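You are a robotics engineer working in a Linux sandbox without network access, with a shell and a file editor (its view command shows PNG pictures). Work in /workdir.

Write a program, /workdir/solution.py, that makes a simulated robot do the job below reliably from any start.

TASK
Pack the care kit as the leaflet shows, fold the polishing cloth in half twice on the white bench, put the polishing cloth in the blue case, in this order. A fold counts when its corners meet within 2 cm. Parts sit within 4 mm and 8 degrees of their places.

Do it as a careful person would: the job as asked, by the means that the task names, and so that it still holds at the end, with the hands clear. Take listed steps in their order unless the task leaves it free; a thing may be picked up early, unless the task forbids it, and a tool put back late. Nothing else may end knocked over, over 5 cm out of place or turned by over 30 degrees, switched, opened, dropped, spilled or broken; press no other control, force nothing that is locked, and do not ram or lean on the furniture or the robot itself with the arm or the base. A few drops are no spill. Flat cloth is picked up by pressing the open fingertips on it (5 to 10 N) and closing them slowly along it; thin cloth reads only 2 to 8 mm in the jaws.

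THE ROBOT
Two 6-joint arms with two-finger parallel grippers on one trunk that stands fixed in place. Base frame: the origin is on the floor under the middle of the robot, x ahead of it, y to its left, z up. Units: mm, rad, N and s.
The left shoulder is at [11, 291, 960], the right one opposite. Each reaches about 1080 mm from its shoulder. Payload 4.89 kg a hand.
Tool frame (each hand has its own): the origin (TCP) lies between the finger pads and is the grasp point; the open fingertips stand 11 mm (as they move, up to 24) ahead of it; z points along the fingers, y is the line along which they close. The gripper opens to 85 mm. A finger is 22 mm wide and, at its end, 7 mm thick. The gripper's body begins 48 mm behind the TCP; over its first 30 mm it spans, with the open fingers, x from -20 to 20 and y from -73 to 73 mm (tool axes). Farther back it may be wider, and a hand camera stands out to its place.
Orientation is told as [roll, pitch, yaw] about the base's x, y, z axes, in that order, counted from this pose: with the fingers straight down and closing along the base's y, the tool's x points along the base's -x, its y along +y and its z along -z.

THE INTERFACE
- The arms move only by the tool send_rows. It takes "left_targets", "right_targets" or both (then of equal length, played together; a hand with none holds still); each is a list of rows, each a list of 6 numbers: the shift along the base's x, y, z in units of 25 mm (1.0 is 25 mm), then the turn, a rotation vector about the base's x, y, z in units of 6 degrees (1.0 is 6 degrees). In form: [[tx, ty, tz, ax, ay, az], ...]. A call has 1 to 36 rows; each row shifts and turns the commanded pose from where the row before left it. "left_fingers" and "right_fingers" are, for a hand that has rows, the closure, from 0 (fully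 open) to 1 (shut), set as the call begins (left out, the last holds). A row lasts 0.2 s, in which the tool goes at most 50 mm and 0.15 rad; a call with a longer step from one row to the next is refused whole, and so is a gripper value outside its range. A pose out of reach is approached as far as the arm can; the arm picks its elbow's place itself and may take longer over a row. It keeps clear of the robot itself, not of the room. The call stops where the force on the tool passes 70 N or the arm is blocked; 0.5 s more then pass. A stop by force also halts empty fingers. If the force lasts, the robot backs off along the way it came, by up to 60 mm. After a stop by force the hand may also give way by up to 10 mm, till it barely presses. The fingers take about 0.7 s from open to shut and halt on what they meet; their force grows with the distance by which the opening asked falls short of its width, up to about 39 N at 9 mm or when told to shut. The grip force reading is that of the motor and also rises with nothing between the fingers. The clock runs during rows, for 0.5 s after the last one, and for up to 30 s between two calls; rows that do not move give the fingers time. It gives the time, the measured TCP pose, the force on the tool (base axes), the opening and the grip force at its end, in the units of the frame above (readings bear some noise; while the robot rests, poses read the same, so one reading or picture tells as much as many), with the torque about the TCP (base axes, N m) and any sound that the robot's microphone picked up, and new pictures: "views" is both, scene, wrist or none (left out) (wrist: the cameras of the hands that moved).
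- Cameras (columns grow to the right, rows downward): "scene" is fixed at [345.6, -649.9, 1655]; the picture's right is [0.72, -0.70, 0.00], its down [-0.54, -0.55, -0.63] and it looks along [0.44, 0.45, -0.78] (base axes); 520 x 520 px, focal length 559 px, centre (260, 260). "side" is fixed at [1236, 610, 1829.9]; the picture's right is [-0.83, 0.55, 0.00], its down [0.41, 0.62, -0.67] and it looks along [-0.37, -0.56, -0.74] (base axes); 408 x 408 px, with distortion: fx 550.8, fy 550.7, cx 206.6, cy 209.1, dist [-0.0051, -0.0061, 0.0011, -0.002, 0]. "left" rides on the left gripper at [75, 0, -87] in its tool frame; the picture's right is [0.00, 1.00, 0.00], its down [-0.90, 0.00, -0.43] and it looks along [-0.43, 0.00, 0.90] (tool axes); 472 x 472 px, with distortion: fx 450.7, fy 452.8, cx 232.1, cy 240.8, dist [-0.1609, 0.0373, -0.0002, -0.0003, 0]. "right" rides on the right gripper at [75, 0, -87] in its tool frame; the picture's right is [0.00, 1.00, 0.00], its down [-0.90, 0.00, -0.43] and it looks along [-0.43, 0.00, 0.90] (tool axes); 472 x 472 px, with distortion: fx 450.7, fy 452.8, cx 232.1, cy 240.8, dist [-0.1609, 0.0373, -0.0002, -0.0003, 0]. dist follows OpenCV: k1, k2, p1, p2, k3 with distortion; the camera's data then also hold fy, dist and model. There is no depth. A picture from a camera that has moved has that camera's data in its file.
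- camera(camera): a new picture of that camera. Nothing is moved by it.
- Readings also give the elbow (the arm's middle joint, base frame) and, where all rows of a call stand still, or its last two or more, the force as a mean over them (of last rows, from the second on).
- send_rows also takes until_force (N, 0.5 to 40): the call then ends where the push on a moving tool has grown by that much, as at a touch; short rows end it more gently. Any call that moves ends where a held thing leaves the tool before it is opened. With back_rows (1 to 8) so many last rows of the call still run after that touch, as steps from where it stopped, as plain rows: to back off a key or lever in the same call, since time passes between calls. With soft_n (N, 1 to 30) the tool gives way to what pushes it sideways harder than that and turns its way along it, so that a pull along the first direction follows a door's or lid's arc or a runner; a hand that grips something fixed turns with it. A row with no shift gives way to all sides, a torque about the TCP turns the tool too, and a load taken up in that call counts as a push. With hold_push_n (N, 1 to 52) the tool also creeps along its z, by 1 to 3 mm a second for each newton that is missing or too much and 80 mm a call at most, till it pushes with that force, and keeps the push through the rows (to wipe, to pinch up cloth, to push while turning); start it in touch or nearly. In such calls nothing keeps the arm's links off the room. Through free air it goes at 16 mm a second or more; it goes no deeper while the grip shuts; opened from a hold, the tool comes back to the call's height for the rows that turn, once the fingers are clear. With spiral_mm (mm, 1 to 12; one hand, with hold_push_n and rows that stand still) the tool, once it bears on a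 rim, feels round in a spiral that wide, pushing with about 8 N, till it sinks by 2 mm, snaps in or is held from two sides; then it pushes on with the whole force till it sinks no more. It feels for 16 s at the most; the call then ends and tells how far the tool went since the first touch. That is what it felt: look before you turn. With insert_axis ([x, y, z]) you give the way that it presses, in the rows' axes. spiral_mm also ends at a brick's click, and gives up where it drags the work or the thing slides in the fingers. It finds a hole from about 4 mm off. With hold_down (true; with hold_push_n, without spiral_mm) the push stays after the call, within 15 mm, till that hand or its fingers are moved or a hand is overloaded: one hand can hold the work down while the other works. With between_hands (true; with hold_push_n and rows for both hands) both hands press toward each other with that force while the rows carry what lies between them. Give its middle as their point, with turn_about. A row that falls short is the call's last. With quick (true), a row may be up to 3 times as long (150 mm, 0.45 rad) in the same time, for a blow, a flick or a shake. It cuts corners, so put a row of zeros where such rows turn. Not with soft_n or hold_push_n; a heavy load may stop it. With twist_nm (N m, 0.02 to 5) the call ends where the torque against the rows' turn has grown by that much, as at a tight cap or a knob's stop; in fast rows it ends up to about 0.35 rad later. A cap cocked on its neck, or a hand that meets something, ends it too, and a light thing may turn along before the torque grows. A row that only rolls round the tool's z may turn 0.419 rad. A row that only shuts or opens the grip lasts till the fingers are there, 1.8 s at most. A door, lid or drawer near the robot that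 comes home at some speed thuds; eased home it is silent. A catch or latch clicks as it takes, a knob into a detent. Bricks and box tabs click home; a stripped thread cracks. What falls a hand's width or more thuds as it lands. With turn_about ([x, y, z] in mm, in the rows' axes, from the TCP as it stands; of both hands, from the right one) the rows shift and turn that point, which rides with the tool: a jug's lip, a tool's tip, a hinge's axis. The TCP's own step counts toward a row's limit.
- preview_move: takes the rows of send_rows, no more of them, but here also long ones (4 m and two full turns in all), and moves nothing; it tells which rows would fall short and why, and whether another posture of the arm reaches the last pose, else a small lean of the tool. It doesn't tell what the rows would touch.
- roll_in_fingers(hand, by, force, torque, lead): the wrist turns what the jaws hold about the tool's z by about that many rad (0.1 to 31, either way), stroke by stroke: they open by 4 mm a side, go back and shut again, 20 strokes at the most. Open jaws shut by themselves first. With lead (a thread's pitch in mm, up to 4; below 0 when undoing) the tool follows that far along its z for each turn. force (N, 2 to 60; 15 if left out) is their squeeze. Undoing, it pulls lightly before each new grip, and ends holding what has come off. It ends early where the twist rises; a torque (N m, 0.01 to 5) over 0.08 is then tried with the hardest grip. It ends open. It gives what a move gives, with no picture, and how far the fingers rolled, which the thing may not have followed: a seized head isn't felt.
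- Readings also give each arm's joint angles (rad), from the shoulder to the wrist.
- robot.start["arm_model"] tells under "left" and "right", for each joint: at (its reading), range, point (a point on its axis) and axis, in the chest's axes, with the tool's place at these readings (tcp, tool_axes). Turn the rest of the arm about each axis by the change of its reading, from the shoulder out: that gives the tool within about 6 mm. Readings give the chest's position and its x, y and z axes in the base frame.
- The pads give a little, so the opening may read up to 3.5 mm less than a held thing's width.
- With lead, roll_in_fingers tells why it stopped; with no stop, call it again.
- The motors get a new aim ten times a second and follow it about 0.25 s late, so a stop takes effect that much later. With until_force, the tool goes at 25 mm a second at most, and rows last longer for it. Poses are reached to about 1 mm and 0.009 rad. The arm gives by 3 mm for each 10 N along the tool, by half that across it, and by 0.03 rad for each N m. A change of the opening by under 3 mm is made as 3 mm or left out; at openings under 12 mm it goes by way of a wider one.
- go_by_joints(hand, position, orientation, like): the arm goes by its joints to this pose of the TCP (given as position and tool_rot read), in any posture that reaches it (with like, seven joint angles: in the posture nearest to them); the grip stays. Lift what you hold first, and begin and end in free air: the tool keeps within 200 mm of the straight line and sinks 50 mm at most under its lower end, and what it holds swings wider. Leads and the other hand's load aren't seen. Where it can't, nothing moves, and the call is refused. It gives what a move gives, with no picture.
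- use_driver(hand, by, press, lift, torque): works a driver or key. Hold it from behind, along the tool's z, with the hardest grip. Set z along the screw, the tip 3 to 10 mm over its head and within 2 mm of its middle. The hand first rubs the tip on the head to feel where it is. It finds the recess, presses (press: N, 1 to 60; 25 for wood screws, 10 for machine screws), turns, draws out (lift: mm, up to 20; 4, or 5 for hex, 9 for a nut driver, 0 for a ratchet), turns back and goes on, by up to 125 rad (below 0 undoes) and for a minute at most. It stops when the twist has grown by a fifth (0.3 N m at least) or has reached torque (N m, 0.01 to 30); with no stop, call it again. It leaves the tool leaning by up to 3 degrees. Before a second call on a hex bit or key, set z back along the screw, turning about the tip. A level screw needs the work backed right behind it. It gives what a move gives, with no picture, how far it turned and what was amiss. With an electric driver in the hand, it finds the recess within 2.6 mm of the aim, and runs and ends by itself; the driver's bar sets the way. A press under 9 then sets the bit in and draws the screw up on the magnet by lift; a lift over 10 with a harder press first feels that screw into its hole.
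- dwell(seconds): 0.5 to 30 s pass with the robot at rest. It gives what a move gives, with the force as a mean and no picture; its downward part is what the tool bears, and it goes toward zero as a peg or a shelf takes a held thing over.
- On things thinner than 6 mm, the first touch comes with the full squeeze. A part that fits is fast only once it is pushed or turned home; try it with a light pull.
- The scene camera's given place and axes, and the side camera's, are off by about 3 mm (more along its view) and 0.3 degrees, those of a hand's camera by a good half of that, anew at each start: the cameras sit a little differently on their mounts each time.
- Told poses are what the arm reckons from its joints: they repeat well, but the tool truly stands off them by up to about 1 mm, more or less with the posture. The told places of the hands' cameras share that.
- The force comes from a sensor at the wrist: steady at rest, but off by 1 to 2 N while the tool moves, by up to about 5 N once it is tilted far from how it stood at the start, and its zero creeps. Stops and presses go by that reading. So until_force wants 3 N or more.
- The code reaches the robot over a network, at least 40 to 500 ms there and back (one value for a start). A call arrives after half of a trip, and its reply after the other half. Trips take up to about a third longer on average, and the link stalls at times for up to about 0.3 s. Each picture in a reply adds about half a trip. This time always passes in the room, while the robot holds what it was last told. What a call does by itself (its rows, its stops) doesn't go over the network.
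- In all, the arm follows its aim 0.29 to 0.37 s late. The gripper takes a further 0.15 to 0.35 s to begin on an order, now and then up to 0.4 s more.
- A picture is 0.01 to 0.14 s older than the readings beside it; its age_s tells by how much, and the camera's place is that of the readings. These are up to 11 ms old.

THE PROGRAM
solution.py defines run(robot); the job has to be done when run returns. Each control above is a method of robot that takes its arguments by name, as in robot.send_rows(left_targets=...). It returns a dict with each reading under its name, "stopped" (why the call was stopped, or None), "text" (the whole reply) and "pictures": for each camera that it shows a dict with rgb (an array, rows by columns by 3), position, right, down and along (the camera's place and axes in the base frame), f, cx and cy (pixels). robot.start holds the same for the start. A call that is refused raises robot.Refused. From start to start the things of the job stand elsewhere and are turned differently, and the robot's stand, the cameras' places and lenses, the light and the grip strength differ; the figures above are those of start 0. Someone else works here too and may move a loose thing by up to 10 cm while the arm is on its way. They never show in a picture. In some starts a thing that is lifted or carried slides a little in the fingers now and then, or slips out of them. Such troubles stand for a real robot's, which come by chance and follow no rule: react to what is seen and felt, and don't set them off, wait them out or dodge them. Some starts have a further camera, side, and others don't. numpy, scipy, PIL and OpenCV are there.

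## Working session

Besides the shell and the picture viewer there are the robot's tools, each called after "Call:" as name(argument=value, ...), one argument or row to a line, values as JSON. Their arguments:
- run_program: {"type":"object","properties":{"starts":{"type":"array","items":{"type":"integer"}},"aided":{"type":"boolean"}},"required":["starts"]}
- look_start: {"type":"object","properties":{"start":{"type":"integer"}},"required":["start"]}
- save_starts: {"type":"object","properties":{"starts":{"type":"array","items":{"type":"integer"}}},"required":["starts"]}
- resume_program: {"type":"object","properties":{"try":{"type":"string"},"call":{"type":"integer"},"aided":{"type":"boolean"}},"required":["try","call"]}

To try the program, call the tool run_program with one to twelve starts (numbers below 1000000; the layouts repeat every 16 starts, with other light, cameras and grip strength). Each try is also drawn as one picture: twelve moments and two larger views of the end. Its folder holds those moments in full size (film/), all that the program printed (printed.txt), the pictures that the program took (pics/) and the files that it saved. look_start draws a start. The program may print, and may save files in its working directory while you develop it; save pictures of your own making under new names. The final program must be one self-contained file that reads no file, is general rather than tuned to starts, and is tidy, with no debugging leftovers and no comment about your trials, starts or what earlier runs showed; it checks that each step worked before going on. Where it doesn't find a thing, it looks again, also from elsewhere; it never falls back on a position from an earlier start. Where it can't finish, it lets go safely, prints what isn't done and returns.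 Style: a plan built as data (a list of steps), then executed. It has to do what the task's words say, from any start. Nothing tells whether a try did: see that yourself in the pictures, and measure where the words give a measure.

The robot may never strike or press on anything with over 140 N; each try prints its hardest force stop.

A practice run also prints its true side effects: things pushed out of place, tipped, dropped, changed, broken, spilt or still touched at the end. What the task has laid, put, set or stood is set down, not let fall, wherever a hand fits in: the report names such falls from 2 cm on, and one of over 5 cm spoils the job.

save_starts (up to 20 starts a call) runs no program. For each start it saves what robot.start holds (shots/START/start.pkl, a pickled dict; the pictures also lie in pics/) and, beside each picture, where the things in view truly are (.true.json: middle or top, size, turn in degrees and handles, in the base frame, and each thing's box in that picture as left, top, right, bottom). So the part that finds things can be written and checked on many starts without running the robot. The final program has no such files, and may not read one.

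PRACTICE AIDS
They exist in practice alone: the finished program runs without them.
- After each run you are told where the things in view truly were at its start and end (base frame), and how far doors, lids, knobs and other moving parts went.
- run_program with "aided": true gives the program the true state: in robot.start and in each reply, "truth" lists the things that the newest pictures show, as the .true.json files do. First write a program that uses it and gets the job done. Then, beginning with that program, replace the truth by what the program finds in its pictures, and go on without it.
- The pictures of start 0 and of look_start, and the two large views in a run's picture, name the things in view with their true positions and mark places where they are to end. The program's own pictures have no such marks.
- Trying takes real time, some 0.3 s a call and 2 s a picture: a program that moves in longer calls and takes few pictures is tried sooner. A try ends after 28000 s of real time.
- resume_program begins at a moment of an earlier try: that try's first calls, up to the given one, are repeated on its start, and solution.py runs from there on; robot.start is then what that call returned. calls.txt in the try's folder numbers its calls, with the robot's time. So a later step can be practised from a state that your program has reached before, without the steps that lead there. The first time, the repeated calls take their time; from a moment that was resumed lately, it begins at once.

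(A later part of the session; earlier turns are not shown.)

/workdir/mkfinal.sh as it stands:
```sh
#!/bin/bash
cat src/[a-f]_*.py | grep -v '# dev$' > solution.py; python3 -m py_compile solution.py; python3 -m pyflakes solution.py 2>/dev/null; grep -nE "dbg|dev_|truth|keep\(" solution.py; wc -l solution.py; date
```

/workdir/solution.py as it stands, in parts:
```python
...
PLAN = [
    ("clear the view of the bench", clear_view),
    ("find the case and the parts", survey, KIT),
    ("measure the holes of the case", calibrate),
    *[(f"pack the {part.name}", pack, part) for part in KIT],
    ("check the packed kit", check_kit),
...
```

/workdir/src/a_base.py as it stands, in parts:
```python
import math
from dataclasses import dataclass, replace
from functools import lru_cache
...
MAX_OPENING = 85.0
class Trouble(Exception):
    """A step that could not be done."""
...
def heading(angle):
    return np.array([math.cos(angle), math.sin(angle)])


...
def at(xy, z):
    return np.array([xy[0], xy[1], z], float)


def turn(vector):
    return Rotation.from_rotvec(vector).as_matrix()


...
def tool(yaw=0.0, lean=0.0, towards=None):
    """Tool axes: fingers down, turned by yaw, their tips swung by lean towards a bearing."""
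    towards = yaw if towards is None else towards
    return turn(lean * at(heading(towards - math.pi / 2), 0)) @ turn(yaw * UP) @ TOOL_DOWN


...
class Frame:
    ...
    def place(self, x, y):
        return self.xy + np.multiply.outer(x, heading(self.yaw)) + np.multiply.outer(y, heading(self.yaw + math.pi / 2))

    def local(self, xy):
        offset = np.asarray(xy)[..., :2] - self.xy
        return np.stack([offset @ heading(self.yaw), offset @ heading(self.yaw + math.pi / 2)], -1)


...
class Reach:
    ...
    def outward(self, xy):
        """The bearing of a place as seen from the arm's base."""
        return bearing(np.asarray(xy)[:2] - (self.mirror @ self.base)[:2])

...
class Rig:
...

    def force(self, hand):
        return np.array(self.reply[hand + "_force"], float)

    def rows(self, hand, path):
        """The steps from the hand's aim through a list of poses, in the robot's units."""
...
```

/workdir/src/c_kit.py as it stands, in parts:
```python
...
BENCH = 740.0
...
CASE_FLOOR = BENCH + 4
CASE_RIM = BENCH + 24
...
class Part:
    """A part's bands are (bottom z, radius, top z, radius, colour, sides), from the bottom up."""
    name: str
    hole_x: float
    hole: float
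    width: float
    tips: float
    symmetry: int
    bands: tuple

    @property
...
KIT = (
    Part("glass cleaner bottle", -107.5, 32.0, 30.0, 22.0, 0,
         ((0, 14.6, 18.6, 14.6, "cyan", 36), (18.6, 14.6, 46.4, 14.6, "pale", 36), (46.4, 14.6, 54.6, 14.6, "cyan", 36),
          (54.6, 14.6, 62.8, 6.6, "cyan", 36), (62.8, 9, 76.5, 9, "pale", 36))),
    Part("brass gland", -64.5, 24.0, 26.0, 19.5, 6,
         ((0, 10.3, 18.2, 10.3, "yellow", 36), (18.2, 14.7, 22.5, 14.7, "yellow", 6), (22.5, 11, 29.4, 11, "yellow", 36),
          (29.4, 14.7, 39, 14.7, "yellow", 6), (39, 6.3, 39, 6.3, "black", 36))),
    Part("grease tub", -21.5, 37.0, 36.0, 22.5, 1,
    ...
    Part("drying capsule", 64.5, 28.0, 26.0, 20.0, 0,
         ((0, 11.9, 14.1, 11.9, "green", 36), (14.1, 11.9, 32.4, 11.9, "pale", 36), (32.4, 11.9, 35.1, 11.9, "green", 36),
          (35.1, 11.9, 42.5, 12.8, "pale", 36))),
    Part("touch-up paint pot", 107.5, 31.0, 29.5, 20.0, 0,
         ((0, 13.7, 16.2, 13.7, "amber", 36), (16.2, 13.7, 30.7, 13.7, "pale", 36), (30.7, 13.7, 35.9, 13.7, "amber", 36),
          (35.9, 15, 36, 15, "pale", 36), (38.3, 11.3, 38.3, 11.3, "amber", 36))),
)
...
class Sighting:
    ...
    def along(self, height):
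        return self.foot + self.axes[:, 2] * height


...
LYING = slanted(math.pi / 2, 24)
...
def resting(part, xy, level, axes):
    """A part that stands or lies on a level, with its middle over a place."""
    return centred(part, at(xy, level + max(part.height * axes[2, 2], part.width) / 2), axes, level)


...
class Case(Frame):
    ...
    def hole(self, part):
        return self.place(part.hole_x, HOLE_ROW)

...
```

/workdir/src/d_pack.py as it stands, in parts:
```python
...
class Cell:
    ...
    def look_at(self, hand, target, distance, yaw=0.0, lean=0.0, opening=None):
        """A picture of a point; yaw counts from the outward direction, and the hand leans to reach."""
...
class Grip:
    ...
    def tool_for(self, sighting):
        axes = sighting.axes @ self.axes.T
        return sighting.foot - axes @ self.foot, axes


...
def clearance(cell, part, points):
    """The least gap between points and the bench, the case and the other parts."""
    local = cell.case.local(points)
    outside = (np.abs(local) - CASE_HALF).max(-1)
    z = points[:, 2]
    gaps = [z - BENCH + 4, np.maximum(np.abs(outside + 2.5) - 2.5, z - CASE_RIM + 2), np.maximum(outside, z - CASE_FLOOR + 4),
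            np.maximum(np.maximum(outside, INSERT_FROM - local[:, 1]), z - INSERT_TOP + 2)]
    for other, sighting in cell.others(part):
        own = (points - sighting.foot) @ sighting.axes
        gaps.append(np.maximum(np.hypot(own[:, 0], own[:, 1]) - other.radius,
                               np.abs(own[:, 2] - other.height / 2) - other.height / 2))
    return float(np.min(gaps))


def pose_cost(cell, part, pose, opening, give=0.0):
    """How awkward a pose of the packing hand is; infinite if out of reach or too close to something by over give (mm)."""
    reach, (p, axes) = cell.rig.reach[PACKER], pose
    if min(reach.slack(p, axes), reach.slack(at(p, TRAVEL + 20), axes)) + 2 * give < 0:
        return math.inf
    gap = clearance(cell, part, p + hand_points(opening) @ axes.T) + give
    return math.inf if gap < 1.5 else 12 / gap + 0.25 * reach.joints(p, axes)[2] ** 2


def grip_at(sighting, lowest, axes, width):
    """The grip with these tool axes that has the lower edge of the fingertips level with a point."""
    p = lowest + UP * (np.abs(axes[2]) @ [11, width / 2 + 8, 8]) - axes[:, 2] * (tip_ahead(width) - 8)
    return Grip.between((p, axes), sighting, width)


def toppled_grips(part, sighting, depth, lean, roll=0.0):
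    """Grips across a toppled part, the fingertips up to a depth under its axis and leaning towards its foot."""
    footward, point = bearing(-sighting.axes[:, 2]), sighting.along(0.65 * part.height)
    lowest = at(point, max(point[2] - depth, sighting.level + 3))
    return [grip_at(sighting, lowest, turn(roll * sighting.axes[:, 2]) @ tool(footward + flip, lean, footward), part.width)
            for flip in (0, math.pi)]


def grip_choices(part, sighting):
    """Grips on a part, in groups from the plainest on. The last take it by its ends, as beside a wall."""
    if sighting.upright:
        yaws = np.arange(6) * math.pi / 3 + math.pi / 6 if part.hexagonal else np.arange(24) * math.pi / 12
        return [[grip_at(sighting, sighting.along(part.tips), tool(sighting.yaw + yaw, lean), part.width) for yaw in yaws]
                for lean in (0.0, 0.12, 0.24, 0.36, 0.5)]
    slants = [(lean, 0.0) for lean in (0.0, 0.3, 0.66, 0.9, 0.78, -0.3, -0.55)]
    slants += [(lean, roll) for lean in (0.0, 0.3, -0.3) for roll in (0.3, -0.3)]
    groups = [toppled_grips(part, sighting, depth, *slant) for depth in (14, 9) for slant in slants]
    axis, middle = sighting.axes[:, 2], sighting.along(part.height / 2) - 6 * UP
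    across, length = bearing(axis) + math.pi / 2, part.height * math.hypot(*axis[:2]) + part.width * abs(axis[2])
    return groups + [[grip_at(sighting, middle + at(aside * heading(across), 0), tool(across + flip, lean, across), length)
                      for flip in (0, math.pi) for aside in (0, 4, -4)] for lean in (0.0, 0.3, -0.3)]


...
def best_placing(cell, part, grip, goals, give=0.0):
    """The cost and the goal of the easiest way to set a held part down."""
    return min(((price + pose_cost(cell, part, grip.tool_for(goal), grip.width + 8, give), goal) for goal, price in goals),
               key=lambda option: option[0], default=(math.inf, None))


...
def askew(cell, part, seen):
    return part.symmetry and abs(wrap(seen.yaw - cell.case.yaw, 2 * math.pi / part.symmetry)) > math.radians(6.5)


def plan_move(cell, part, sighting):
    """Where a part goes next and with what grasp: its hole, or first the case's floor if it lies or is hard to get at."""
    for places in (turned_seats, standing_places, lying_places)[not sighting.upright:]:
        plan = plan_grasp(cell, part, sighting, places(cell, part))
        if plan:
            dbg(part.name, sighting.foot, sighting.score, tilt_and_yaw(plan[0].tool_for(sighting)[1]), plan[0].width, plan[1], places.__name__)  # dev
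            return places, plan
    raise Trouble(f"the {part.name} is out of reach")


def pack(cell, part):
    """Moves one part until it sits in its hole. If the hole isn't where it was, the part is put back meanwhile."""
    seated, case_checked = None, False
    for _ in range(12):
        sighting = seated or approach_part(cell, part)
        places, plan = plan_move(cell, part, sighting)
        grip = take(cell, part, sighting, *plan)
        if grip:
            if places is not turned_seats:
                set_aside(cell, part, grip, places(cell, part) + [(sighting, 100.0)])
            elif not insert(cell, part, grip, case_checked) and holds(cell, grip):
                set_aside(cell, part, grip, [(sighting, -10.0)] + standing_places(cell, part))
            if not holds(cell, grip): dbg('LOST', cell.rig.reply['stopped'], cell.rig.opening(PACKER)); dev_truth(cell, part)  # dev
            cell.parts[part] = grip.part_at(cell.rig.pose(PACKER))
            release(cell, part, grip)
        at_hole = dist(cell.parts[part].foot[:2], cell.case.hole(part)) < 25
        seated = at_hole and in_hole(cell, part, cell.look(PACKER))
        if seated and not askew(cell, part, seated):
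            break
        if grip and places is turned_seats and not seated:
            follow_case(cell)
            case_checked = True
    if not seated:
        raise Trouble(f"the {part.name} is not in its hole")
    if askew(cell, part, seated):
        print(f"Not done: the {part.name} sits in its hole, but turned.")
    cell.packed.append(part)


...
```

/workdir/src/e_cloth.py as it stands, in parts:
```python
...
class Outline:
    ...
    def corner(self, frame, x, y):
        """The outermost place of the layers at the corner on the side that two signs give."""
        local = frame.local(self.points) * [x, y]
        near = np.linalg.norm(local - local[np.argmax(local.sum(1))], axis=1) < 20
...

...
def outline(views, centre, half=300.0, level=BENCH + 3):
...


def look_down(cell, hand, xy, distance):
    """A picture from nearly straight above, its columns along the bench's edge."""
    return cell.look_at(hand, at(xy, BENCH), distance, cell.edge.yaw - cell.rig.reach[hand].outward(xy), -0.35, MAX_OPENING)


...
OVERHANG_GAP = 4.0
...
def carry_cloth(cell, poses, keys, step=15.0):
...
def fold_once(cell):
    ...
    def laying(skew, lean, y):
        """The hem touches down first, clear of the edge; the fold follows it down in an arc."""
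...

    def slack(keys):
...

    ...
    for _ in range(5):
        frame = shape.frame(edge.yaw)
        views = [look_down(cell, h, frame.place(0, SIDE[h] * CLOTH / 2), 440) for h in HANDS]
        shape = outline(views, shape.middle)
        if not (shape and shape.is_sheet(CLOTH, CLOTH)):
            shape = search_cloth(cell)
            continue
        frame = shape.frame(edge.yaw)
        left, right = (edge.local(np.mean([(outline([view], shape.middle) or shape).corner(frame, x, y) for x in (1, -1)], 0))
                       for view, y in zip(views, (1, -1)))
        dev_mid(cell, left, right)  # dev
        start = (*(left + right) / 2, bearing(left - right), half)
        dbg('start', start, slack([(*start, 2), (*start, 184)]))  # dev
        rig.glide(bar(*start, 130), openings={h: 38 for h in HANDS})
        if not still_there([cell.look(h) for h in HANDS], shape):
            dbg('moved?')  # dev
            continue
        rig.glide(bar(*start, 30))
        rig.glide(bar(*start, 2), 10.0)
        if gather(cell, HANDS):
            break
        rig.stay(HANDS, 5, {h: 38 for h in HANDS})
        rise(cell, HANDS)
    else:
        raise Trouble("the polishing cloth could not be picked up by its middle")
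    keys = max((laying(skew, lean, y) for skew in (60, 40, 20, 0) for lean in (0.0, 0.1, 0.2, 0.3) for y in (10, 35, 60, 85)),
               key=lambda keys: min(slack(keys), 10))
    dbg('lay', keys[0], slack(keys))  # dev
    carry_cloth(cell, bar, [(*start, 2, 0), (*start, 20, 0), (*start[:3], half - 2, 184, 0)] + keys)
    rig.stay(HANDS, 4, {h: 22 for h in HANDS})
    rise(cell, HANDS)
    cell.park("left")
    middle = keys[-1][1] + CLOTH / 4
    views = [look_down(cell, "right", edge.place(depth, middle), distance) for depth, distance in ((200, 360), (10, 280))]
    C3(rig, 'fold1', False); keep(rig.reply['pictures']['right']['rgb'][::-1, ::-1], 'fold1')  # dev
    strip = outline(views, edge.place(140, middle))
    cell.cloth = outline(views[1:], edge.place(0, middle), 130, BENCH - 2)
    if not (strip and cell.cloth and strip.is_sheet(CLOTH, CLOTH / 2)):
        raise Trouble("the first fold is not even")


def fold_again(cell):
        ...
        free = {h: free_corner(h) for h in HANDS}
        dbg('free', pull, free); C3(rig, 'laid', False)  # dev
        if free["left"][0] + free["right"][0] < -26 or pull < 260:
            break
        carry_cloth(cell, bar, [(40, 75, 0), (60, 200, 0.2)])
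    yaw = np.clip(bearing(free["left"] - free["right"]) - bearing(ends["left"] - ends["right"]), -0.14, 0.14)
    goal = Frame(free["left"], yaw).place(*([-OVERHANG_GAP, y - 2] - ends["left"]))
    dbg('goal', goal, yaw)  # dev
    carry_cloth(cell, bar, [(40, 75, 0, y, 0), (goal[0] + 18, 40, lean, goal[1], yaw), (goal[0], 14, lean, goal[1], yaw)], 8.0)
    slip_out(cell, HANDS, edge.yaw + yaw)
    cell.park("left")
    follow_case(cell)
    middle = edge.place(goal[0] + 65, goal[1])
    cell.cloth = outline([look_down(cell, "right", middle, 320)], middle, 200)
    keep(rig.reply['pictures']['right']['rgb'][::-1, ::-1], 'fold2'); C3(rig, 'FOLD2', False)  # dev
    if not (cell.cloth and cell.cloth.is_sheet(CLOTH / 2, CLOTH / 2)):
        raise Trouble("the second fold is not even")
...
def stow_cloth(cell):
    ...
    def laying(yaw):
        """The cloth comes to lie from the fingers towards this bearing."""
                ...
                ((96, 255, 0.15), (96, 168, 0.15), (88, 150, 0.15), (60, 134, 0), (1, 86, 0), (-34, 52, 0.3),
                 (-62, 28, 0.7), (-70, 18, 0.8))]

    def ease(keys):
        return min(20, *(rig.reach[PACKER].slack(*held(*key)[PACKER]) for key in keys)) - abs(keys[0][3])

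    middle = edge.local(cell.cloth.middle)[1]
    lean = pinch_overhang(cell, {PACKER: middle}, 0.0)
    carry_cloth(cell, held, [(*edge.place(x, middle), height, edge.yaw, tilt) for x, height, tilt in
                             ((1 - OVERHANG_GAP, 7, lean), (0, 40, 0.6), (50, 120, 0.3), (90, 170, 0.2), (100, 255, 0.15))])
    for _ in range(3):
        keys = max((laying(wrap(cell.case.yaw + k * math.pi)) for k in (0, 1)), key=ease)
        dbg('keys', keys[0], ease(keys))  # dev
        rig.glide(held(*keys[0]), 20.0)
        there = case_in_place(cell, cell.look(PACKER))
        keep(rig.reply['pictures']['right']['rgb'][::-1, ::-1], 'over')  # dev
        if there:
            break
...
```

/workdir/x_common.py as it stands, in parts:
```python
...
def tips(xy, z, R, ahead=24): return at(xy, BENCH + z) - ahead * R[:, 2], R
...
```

View /workdir/v/a.png

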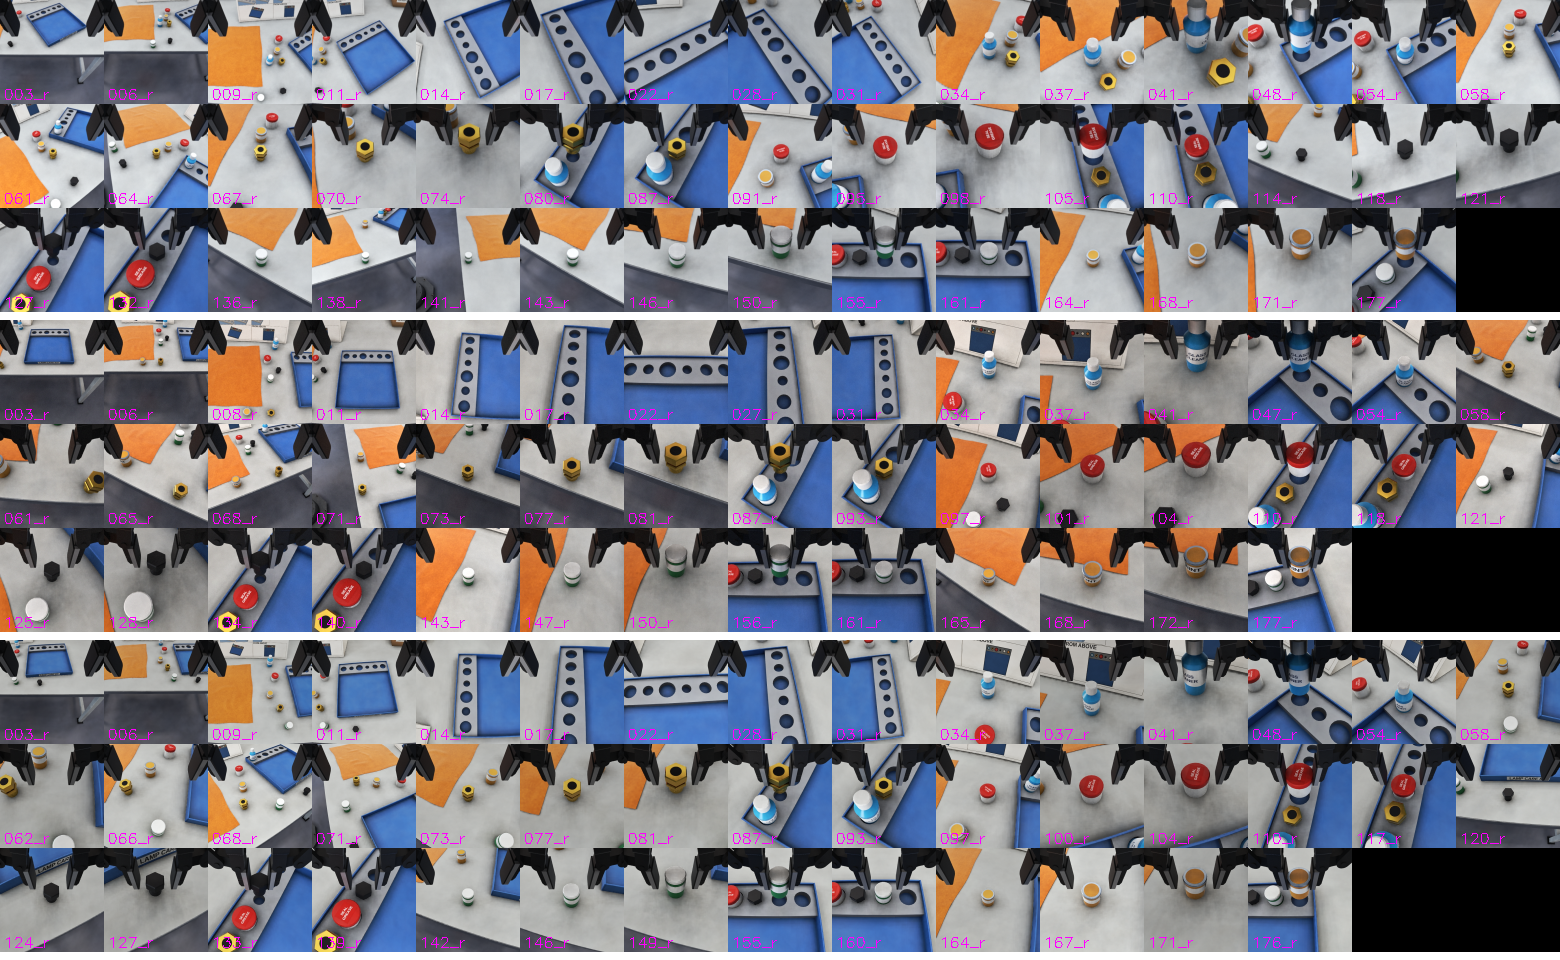

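```bash
cd /workdir && python3 - <<'E'
def edit(p, pairs):
    s=open(p).read()
    for a,b in pairs:
        assert s.count(a)==1,(p,a,s.count(a)); s=s.replace(a,b)
    open(p,'w').write(s)
edit('src/a_base.py',[('import math\n','''"""Packs the care kit, folds the polishing cloth in half twice and puts it in the blue case.

Everything is found with the hand cameras. The steps are listed in PLAN, at the end; each checks its
own result and raises Trouble if it can't be done. Lengths are in mm and angles in rad.
"""
import math
'''),
('''    def force(self, hand):
        return np.array(self.reply[hand + "_force"], float)

''','''    def force(self, hand): return np.array(self.reply[hand + "_force"], float)  # dev
''')])
edit('src/c_kit.py',[
('''((0, 10.3, 18.2, 10.3, "yellow", 36), (18.2, 14.7, 22.5, 14.7, "yellow", 6), (22.5, 11, 29.4, 11, "yellow", 36),
          (29.4, 14.7, 39, 14.7, "yellow", 6), (39, 6.3, 39, 6.3, "black", 36))),''',
'''((0, 10.3, 18.2, 10.3, "yellow", 36), (18.2, 14.7, 22.5, 14.7, "yellow", 6),
          (22.5, 11, 29.4, 11, "yellow", 36), (29.4, 14.7, 39, 14.7, "yellow", 6), (39, 6.3, 39, 6.3, "black", 36))),'''),
('''(14.1, 11.9, 32.4, 11.9, "pale", 36), (32.4, 11.9, 35.1, 11.9, "green", 36),
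          (35.1''','''(14.1, 11.9, 32.4, 11.9, "pale", 36),
          (32.4, 11.9, 35.1, 11.9, "green", 36), (35.1'''),
('''(16.2, 13.7, 30.7, 13.7, "pale", 36), (30.7, 13.7, 35.9, 13.7, "amber", 36),
          (35.9''','''(16.2, 13.7, 30.7, 13.7, "pale", 36),
          (30.7, 13.7, 35.9, 13.7, "amber", 36), (35.9'''),
('''    """A part's bands are (bottom z, radius, top z, radius, colour, sides), from the bottom up."""
''','''    """A part of the kit and its hole.

    hole_x and hole are the hole's place along the row and its diameter. The fingers take the part across
    its width with their tips at the height tips. symmetry counts the turns in which it looks the same
    (0 if round). Its bands are (bottom z, radius, top z, radius, colour, sides), from the bottom up.
    """
''')])
edit('src/d_pack.py',[
('''    gaps = [z - BENCH + 4, np.maximum(np.abs(outside + 2.5) - 2.5, z - CASE_RIM + 2), np.maximum(outside, z - CASE_FLOOR + 4),
''','''    gaps = [z - BENCH + 4,
            np.maximum(np.abs(outside + 2.5) - 2.5, z - CASE_RIM + 2),
            np.maximum(outside, z - CASE_FLOOR + 4),
'''),
('''"""How awkward a pose of the packing hand is; infinite if out of reach or too close to something by over give (mm)."""''',
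 '''"""How awkward a pose of the packing hand is; infinite if too far or too near to something by over give."""'''),
('''    return [grip_at(sighting, lowest, turn(roll * sighting.axes[:, 2]) @ tool(footward + flip, lean, footward), part.width)
            for flip in (0, math.pi)]''','''    rolled = turn(roll * sighting.axes[:, 2])
    return [grip_at(sighting, lowest, rolled @ tool(footward + flip, lean, footward), part.width)
            for flip in (0, math.pi)]'''),
('''        return [[grip_at(sighting, sighting.along(part.tips), tool(sighting.yaw + yaw, lean), part.width) for yaw in yaws]
                for lean in (0.0, 0.12, 0.24, 0.36, 0.5)]''','''        return [[grip_at(sighting, sighting.along(part.tips), tool(sighting.yaw + yaw, lean), part.width)
                 for yaw in yaws] for lean in (0.0, 0.12, 0.24, 0.36, 0.5)]'''),
('''    return groups + [[grip_at(sighting, middle + at(aside * heading(across), 0), tool(across + flip, lean, across), length)
                      for flip in (0, math.pi) for aside in (0, 4, -4)] for lean in (0.0, 0.3, -0.3)]''',
'''    points = [middle + at(aside * heading(across), 0) for aside in (0, 4, -4)]
    return groups + [[grip_at(sighting, point, tool(across + flip, lean, across), length)
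                      for flip in (0, math.pi) for point in points] for lean in (0.0, 0.3, -0.3)]'''),
('''    return min(((price + pose_cost(cell, part, grip.tool_for(goal), grip.width + 8, give), goal) for goal, price in goals),
               key=lambda option: option[0], default=(math.inf, None))''',
'''    options = [(price + pose_cost(cell, part, grip.tool_for(goal), grip.width + 8, give), goal)
               for goal, price in goals]
    return min(options, key=lambda option: option[0], default=(math.inf, None))'''),
('''"""Where a part goes next and with what grasp: its hole, or first the case's floor if it lies or is hard to get at."""''',
 '''"""Where a part goes next, and the grasp: its hole, or first the case's floor if it lies or is hard to get at."""'''),
('''        if seated and not askew(cell, part, seated):
            break
''','''        if seated and not askew(cell, part, seated):
            cell.packed.append(part)
            return
'''),
('''    if not seated:
        raise Trouble(f"the {part.name} is not in its hole")
    if askew(cell, part, seated):
        print(f"Not done: the {part.name} sits in its hole, but turned.")
    cell.packed.append(part)
''','''    raise Trouble(f"the {part.name} does not sit in its hole as the leaflet shows")
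''')])
edit('src/e_cloth.py',[
('''    return cell.look_at(hand, at(xy, BENCH), distance, cell.edge.yaw - cell.rig.reach[hand].outward(xy), -0.35, MAX_OPENING)''',
'''    yaw = cell.edge.yaw - cell.rig.reach[hand].outward(xy)
    return cell.look_at(hand, at(xy, BENCH), distance, yaw, -0.35, MAX_OPENING)'''),
('''        left, right = (edge.local(np.mean([(outline([view], shape.middle) or shape).corner(frame, x, y) for x in (1, -1)], 0))
                       for view, y in zip(views, (1, -1)))''',
'''        nearest = [outline([view], shape.middle) or shape for view in views]
        left, right = (edge.local(np.mean([seen.corner(frame, x, y) for x in (1, -1)], 0))
                       for seen, y in zip(nearest, (1, -1)))'''),
('''    keys = max((laying(skew, lean, y) for skew in (60, 40, 20, 0) for lean in (0.0, 0.1, 0.2, 0.3) for y in (10, 35, 60, 85)),
               key=lambda keys: min(slack(keys), 10))''',
'''    ways = [laying(skew, lean, y)
            for skew in (60, 40, 20, 0) for lean in (0.0, 0.1, 0.2, 0.3) for y in (10, 35, 60, 85)]
    keys = max(ways, key=lambda way: min(slack(way), 10))'''),
('''    views = [look_down(cell, "right", edge.place(depth, middle), distance) for depth, distance in ((200, 360), (10, 280))]''',
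'''    views = [look_down(cell, "right", edge.place(depth, middle), distance)
             for depth, distance in ((200, 360), (10, 280))]'''),
('''    carry_cloth(cell, bar, [(40, 75, 0, y, 0), (goal[0] + 18, 40, lean, goal[1], yaw), (goal[0], 14, lean, goal[1], yaw)], 8.0)''',
'''    keys = [(40, 75, 0, y, 0), (goal[0] + 18, 40, lean, goal[1], yaw), (goal[0], 14, lean, goal[1], yaw)]
    carry_cloth(cell, bar, keys, 8.0)'''),
('''    carry_cloth(cell, held, [(*edge.place(x, middle), height, edge.yaw, tilt) for x, height, tilt in
                             ((1 - OVERHANG_GAP, 7, lean), (0, 40, 0.6), (50, 120, 0.3), (90, 170, 0.2), (100, 255, 0.15))])''',
'''    lifting = (1 - OVERHANG_GAP, 7, lean), (0, 40, 0.6), (50, 120, 0.3), (90, 170, 0.2), (100, 255, 0.15)
    carry_cloth(cell, held, [(*edge.place(x, middle), height, edge.yaw, tilt) for x, height, tilt in lifting])''')])
E
./mkfinal.sh; awk 'length>120{print FNR": "length}' solution.py; diff old/solution_043.py solution.py | grep -c '^[<>]'; grep -n "def opening" -A4 solution.py; grep -nE "open\(|pickle|import |\.force\(" solution.py; sed -n '/^def pack(/,/^def check_kit/p' solution.py; python3 - <<'E'
import importlib.util, sys
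def load(p,n):
    s=importlib.util.spec_from_file_location(n,p); m=importlib.util.module_from_spec(s); sys.modules[n]=m; s.loader.exec_module(m); return m
a,b=load('solution.py','a'),load('old/solution_043.py','b')
print([x.bands==y.bands for x,y in zip(a.KIT,b.KIT)])
import numpy as np
for m in (a,b):
    s=m.resting(m.KIT[1],np.array([700.,-200]),740.,m.LYING[3]); G=m.grip_choices(m.KIT[1],s)
    print(len(G),sum(float(g.foot.sum()+g.axes.sum())*(i+1) for gr in G for i,g in enumerate(gr)))
E
```

```text
1620 solution.py
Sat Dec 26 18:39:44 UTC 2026
432: 121
84
157:    def opening(self, hand):
158-        return float(self.reply[hand + "_gripper_width"])
159-
160-    def rows(self, hand, path):
161-        """The steps from the hand's aim through a list of poses, in the robot's units."""
6:import math
7:from dataclasses import dataclass, replace
8:from functools import lru_cache
10:import cv2
11:import numpy as np
12:from scipy import ndimage
13:from scipy.optimize import least_squares
14:from scipy.spatial.transform import Rotation
def pack(cell, part):
    """Moves one part until it sits in its hole. If the hole isn't where it was, the part is put back meanwhile."""
    seated, case_checked = None, False
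    for _ in range(12):
        sighting = seated or approach_part(cell, part)
        places, plan = plan_move(cell, part, sighting)
        grip = take(cell, part, sighting, *plan)
        if grip:
            if places is not turned_seats:
                set_aside(cell, part, grip, places(cell, part) + [(sighting, 100.0)])
            elif not insert(cell, part, grip, case_checked) and holds(cell, grip):
                set_aside(cell, part, grip, [(sighting, -10.0)] + standing_places(cell, part))
            cell.parts[part] = grip.part_at(cell.rig.pose(PACKER))
            release(cell, part, grip)
        at_hole = dist(cell.parts[part].foot[:2], cell.case.hole(part)) < 25
        seated = at_hole and in_hole(cell, part, cell.look(PACKER))
        if seated and not askew(cell, part, seated):
            cell.packed.append(part)
            return
        if grip and places is turned_seats and not seated:
            follow_case(cell)
            case_checked = True
    raise Trouble(f"the {part.name} does not sit in its hole as the leaflet shows")


def check_kit(cell):
[True, True, True, True, True, True]
29 2774.1454267767635
29 2774.1454267767635
```

```bash
cd /workdir && python3 - <<'E'
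p='src/c_kit.py'; s=open(p).read()
a='''          (22.5, 11, 29.4, 11, "yellow", 36), (29.4, 14.7, 39, 14.7, "yellow", 6), (39, 6.3, 39, 6.3, "black", 36))),'''
print(len(a)); 
E
sed -n 428,440p solution.py | awk '{print length": "$0}'
```

```text
117
83:          ((0, 11.9, 14.1, 11.9, "green", 36), (14.1, 11.9, 32.4, 11.9, "pale", 36),
88:           (32.4, 11.9, 35.1, 11.9, "green", 36), (35.1, 11.9, 42.5, 12.8, "pale", 36))),
58:     Part("touch-up paint pot", 107.5, 31.0, 29.5, 20.0, 0,
83:          ((0, 13.7, 16.2, 13.7, "amber", 36), (16.2, 13.7, 30.7, 13.7, "pale", 36),
121:           (30.7, 13.7, 35.9, 13.7, "amber", 36), (35.9, 15, 36, 15, "pale", 36), (38.3, 11.3, 38.3, 11.3, "amber", 36))),
1: )
0: 
0: 
10: @dataclass
15: class Sighting:
116:     """Where a part is: the middle of its foot, its axes, the level under it and how well pictures bear that out."""
20:     foot: np.ndarray
20:     axes: np.ndarray
```

```bash
cd /workdir && python3 - <<'E'
p='src/c_kit.py'; s=open(p).read()
a='''(35.9, 15, 36, 15, "pale", 36), (38.3'''
assert s.count(a)==1
open(p,'w').write(s.replace(a,'''(35.9, 15, 36, 15, "pale", 36),\n          (38.3'''))
E
./mkfinal.sh; awk 'length>120{print FNR": "length}' solution.py; cp solution.py old/solution_044.py; cp -r src old/src_044; md5sum solution.py
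```

```text
1621 solution.py
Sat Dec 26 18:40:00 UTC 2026
fd5bacbdaddd2b7335052a3482ad5c55  solution.py
```

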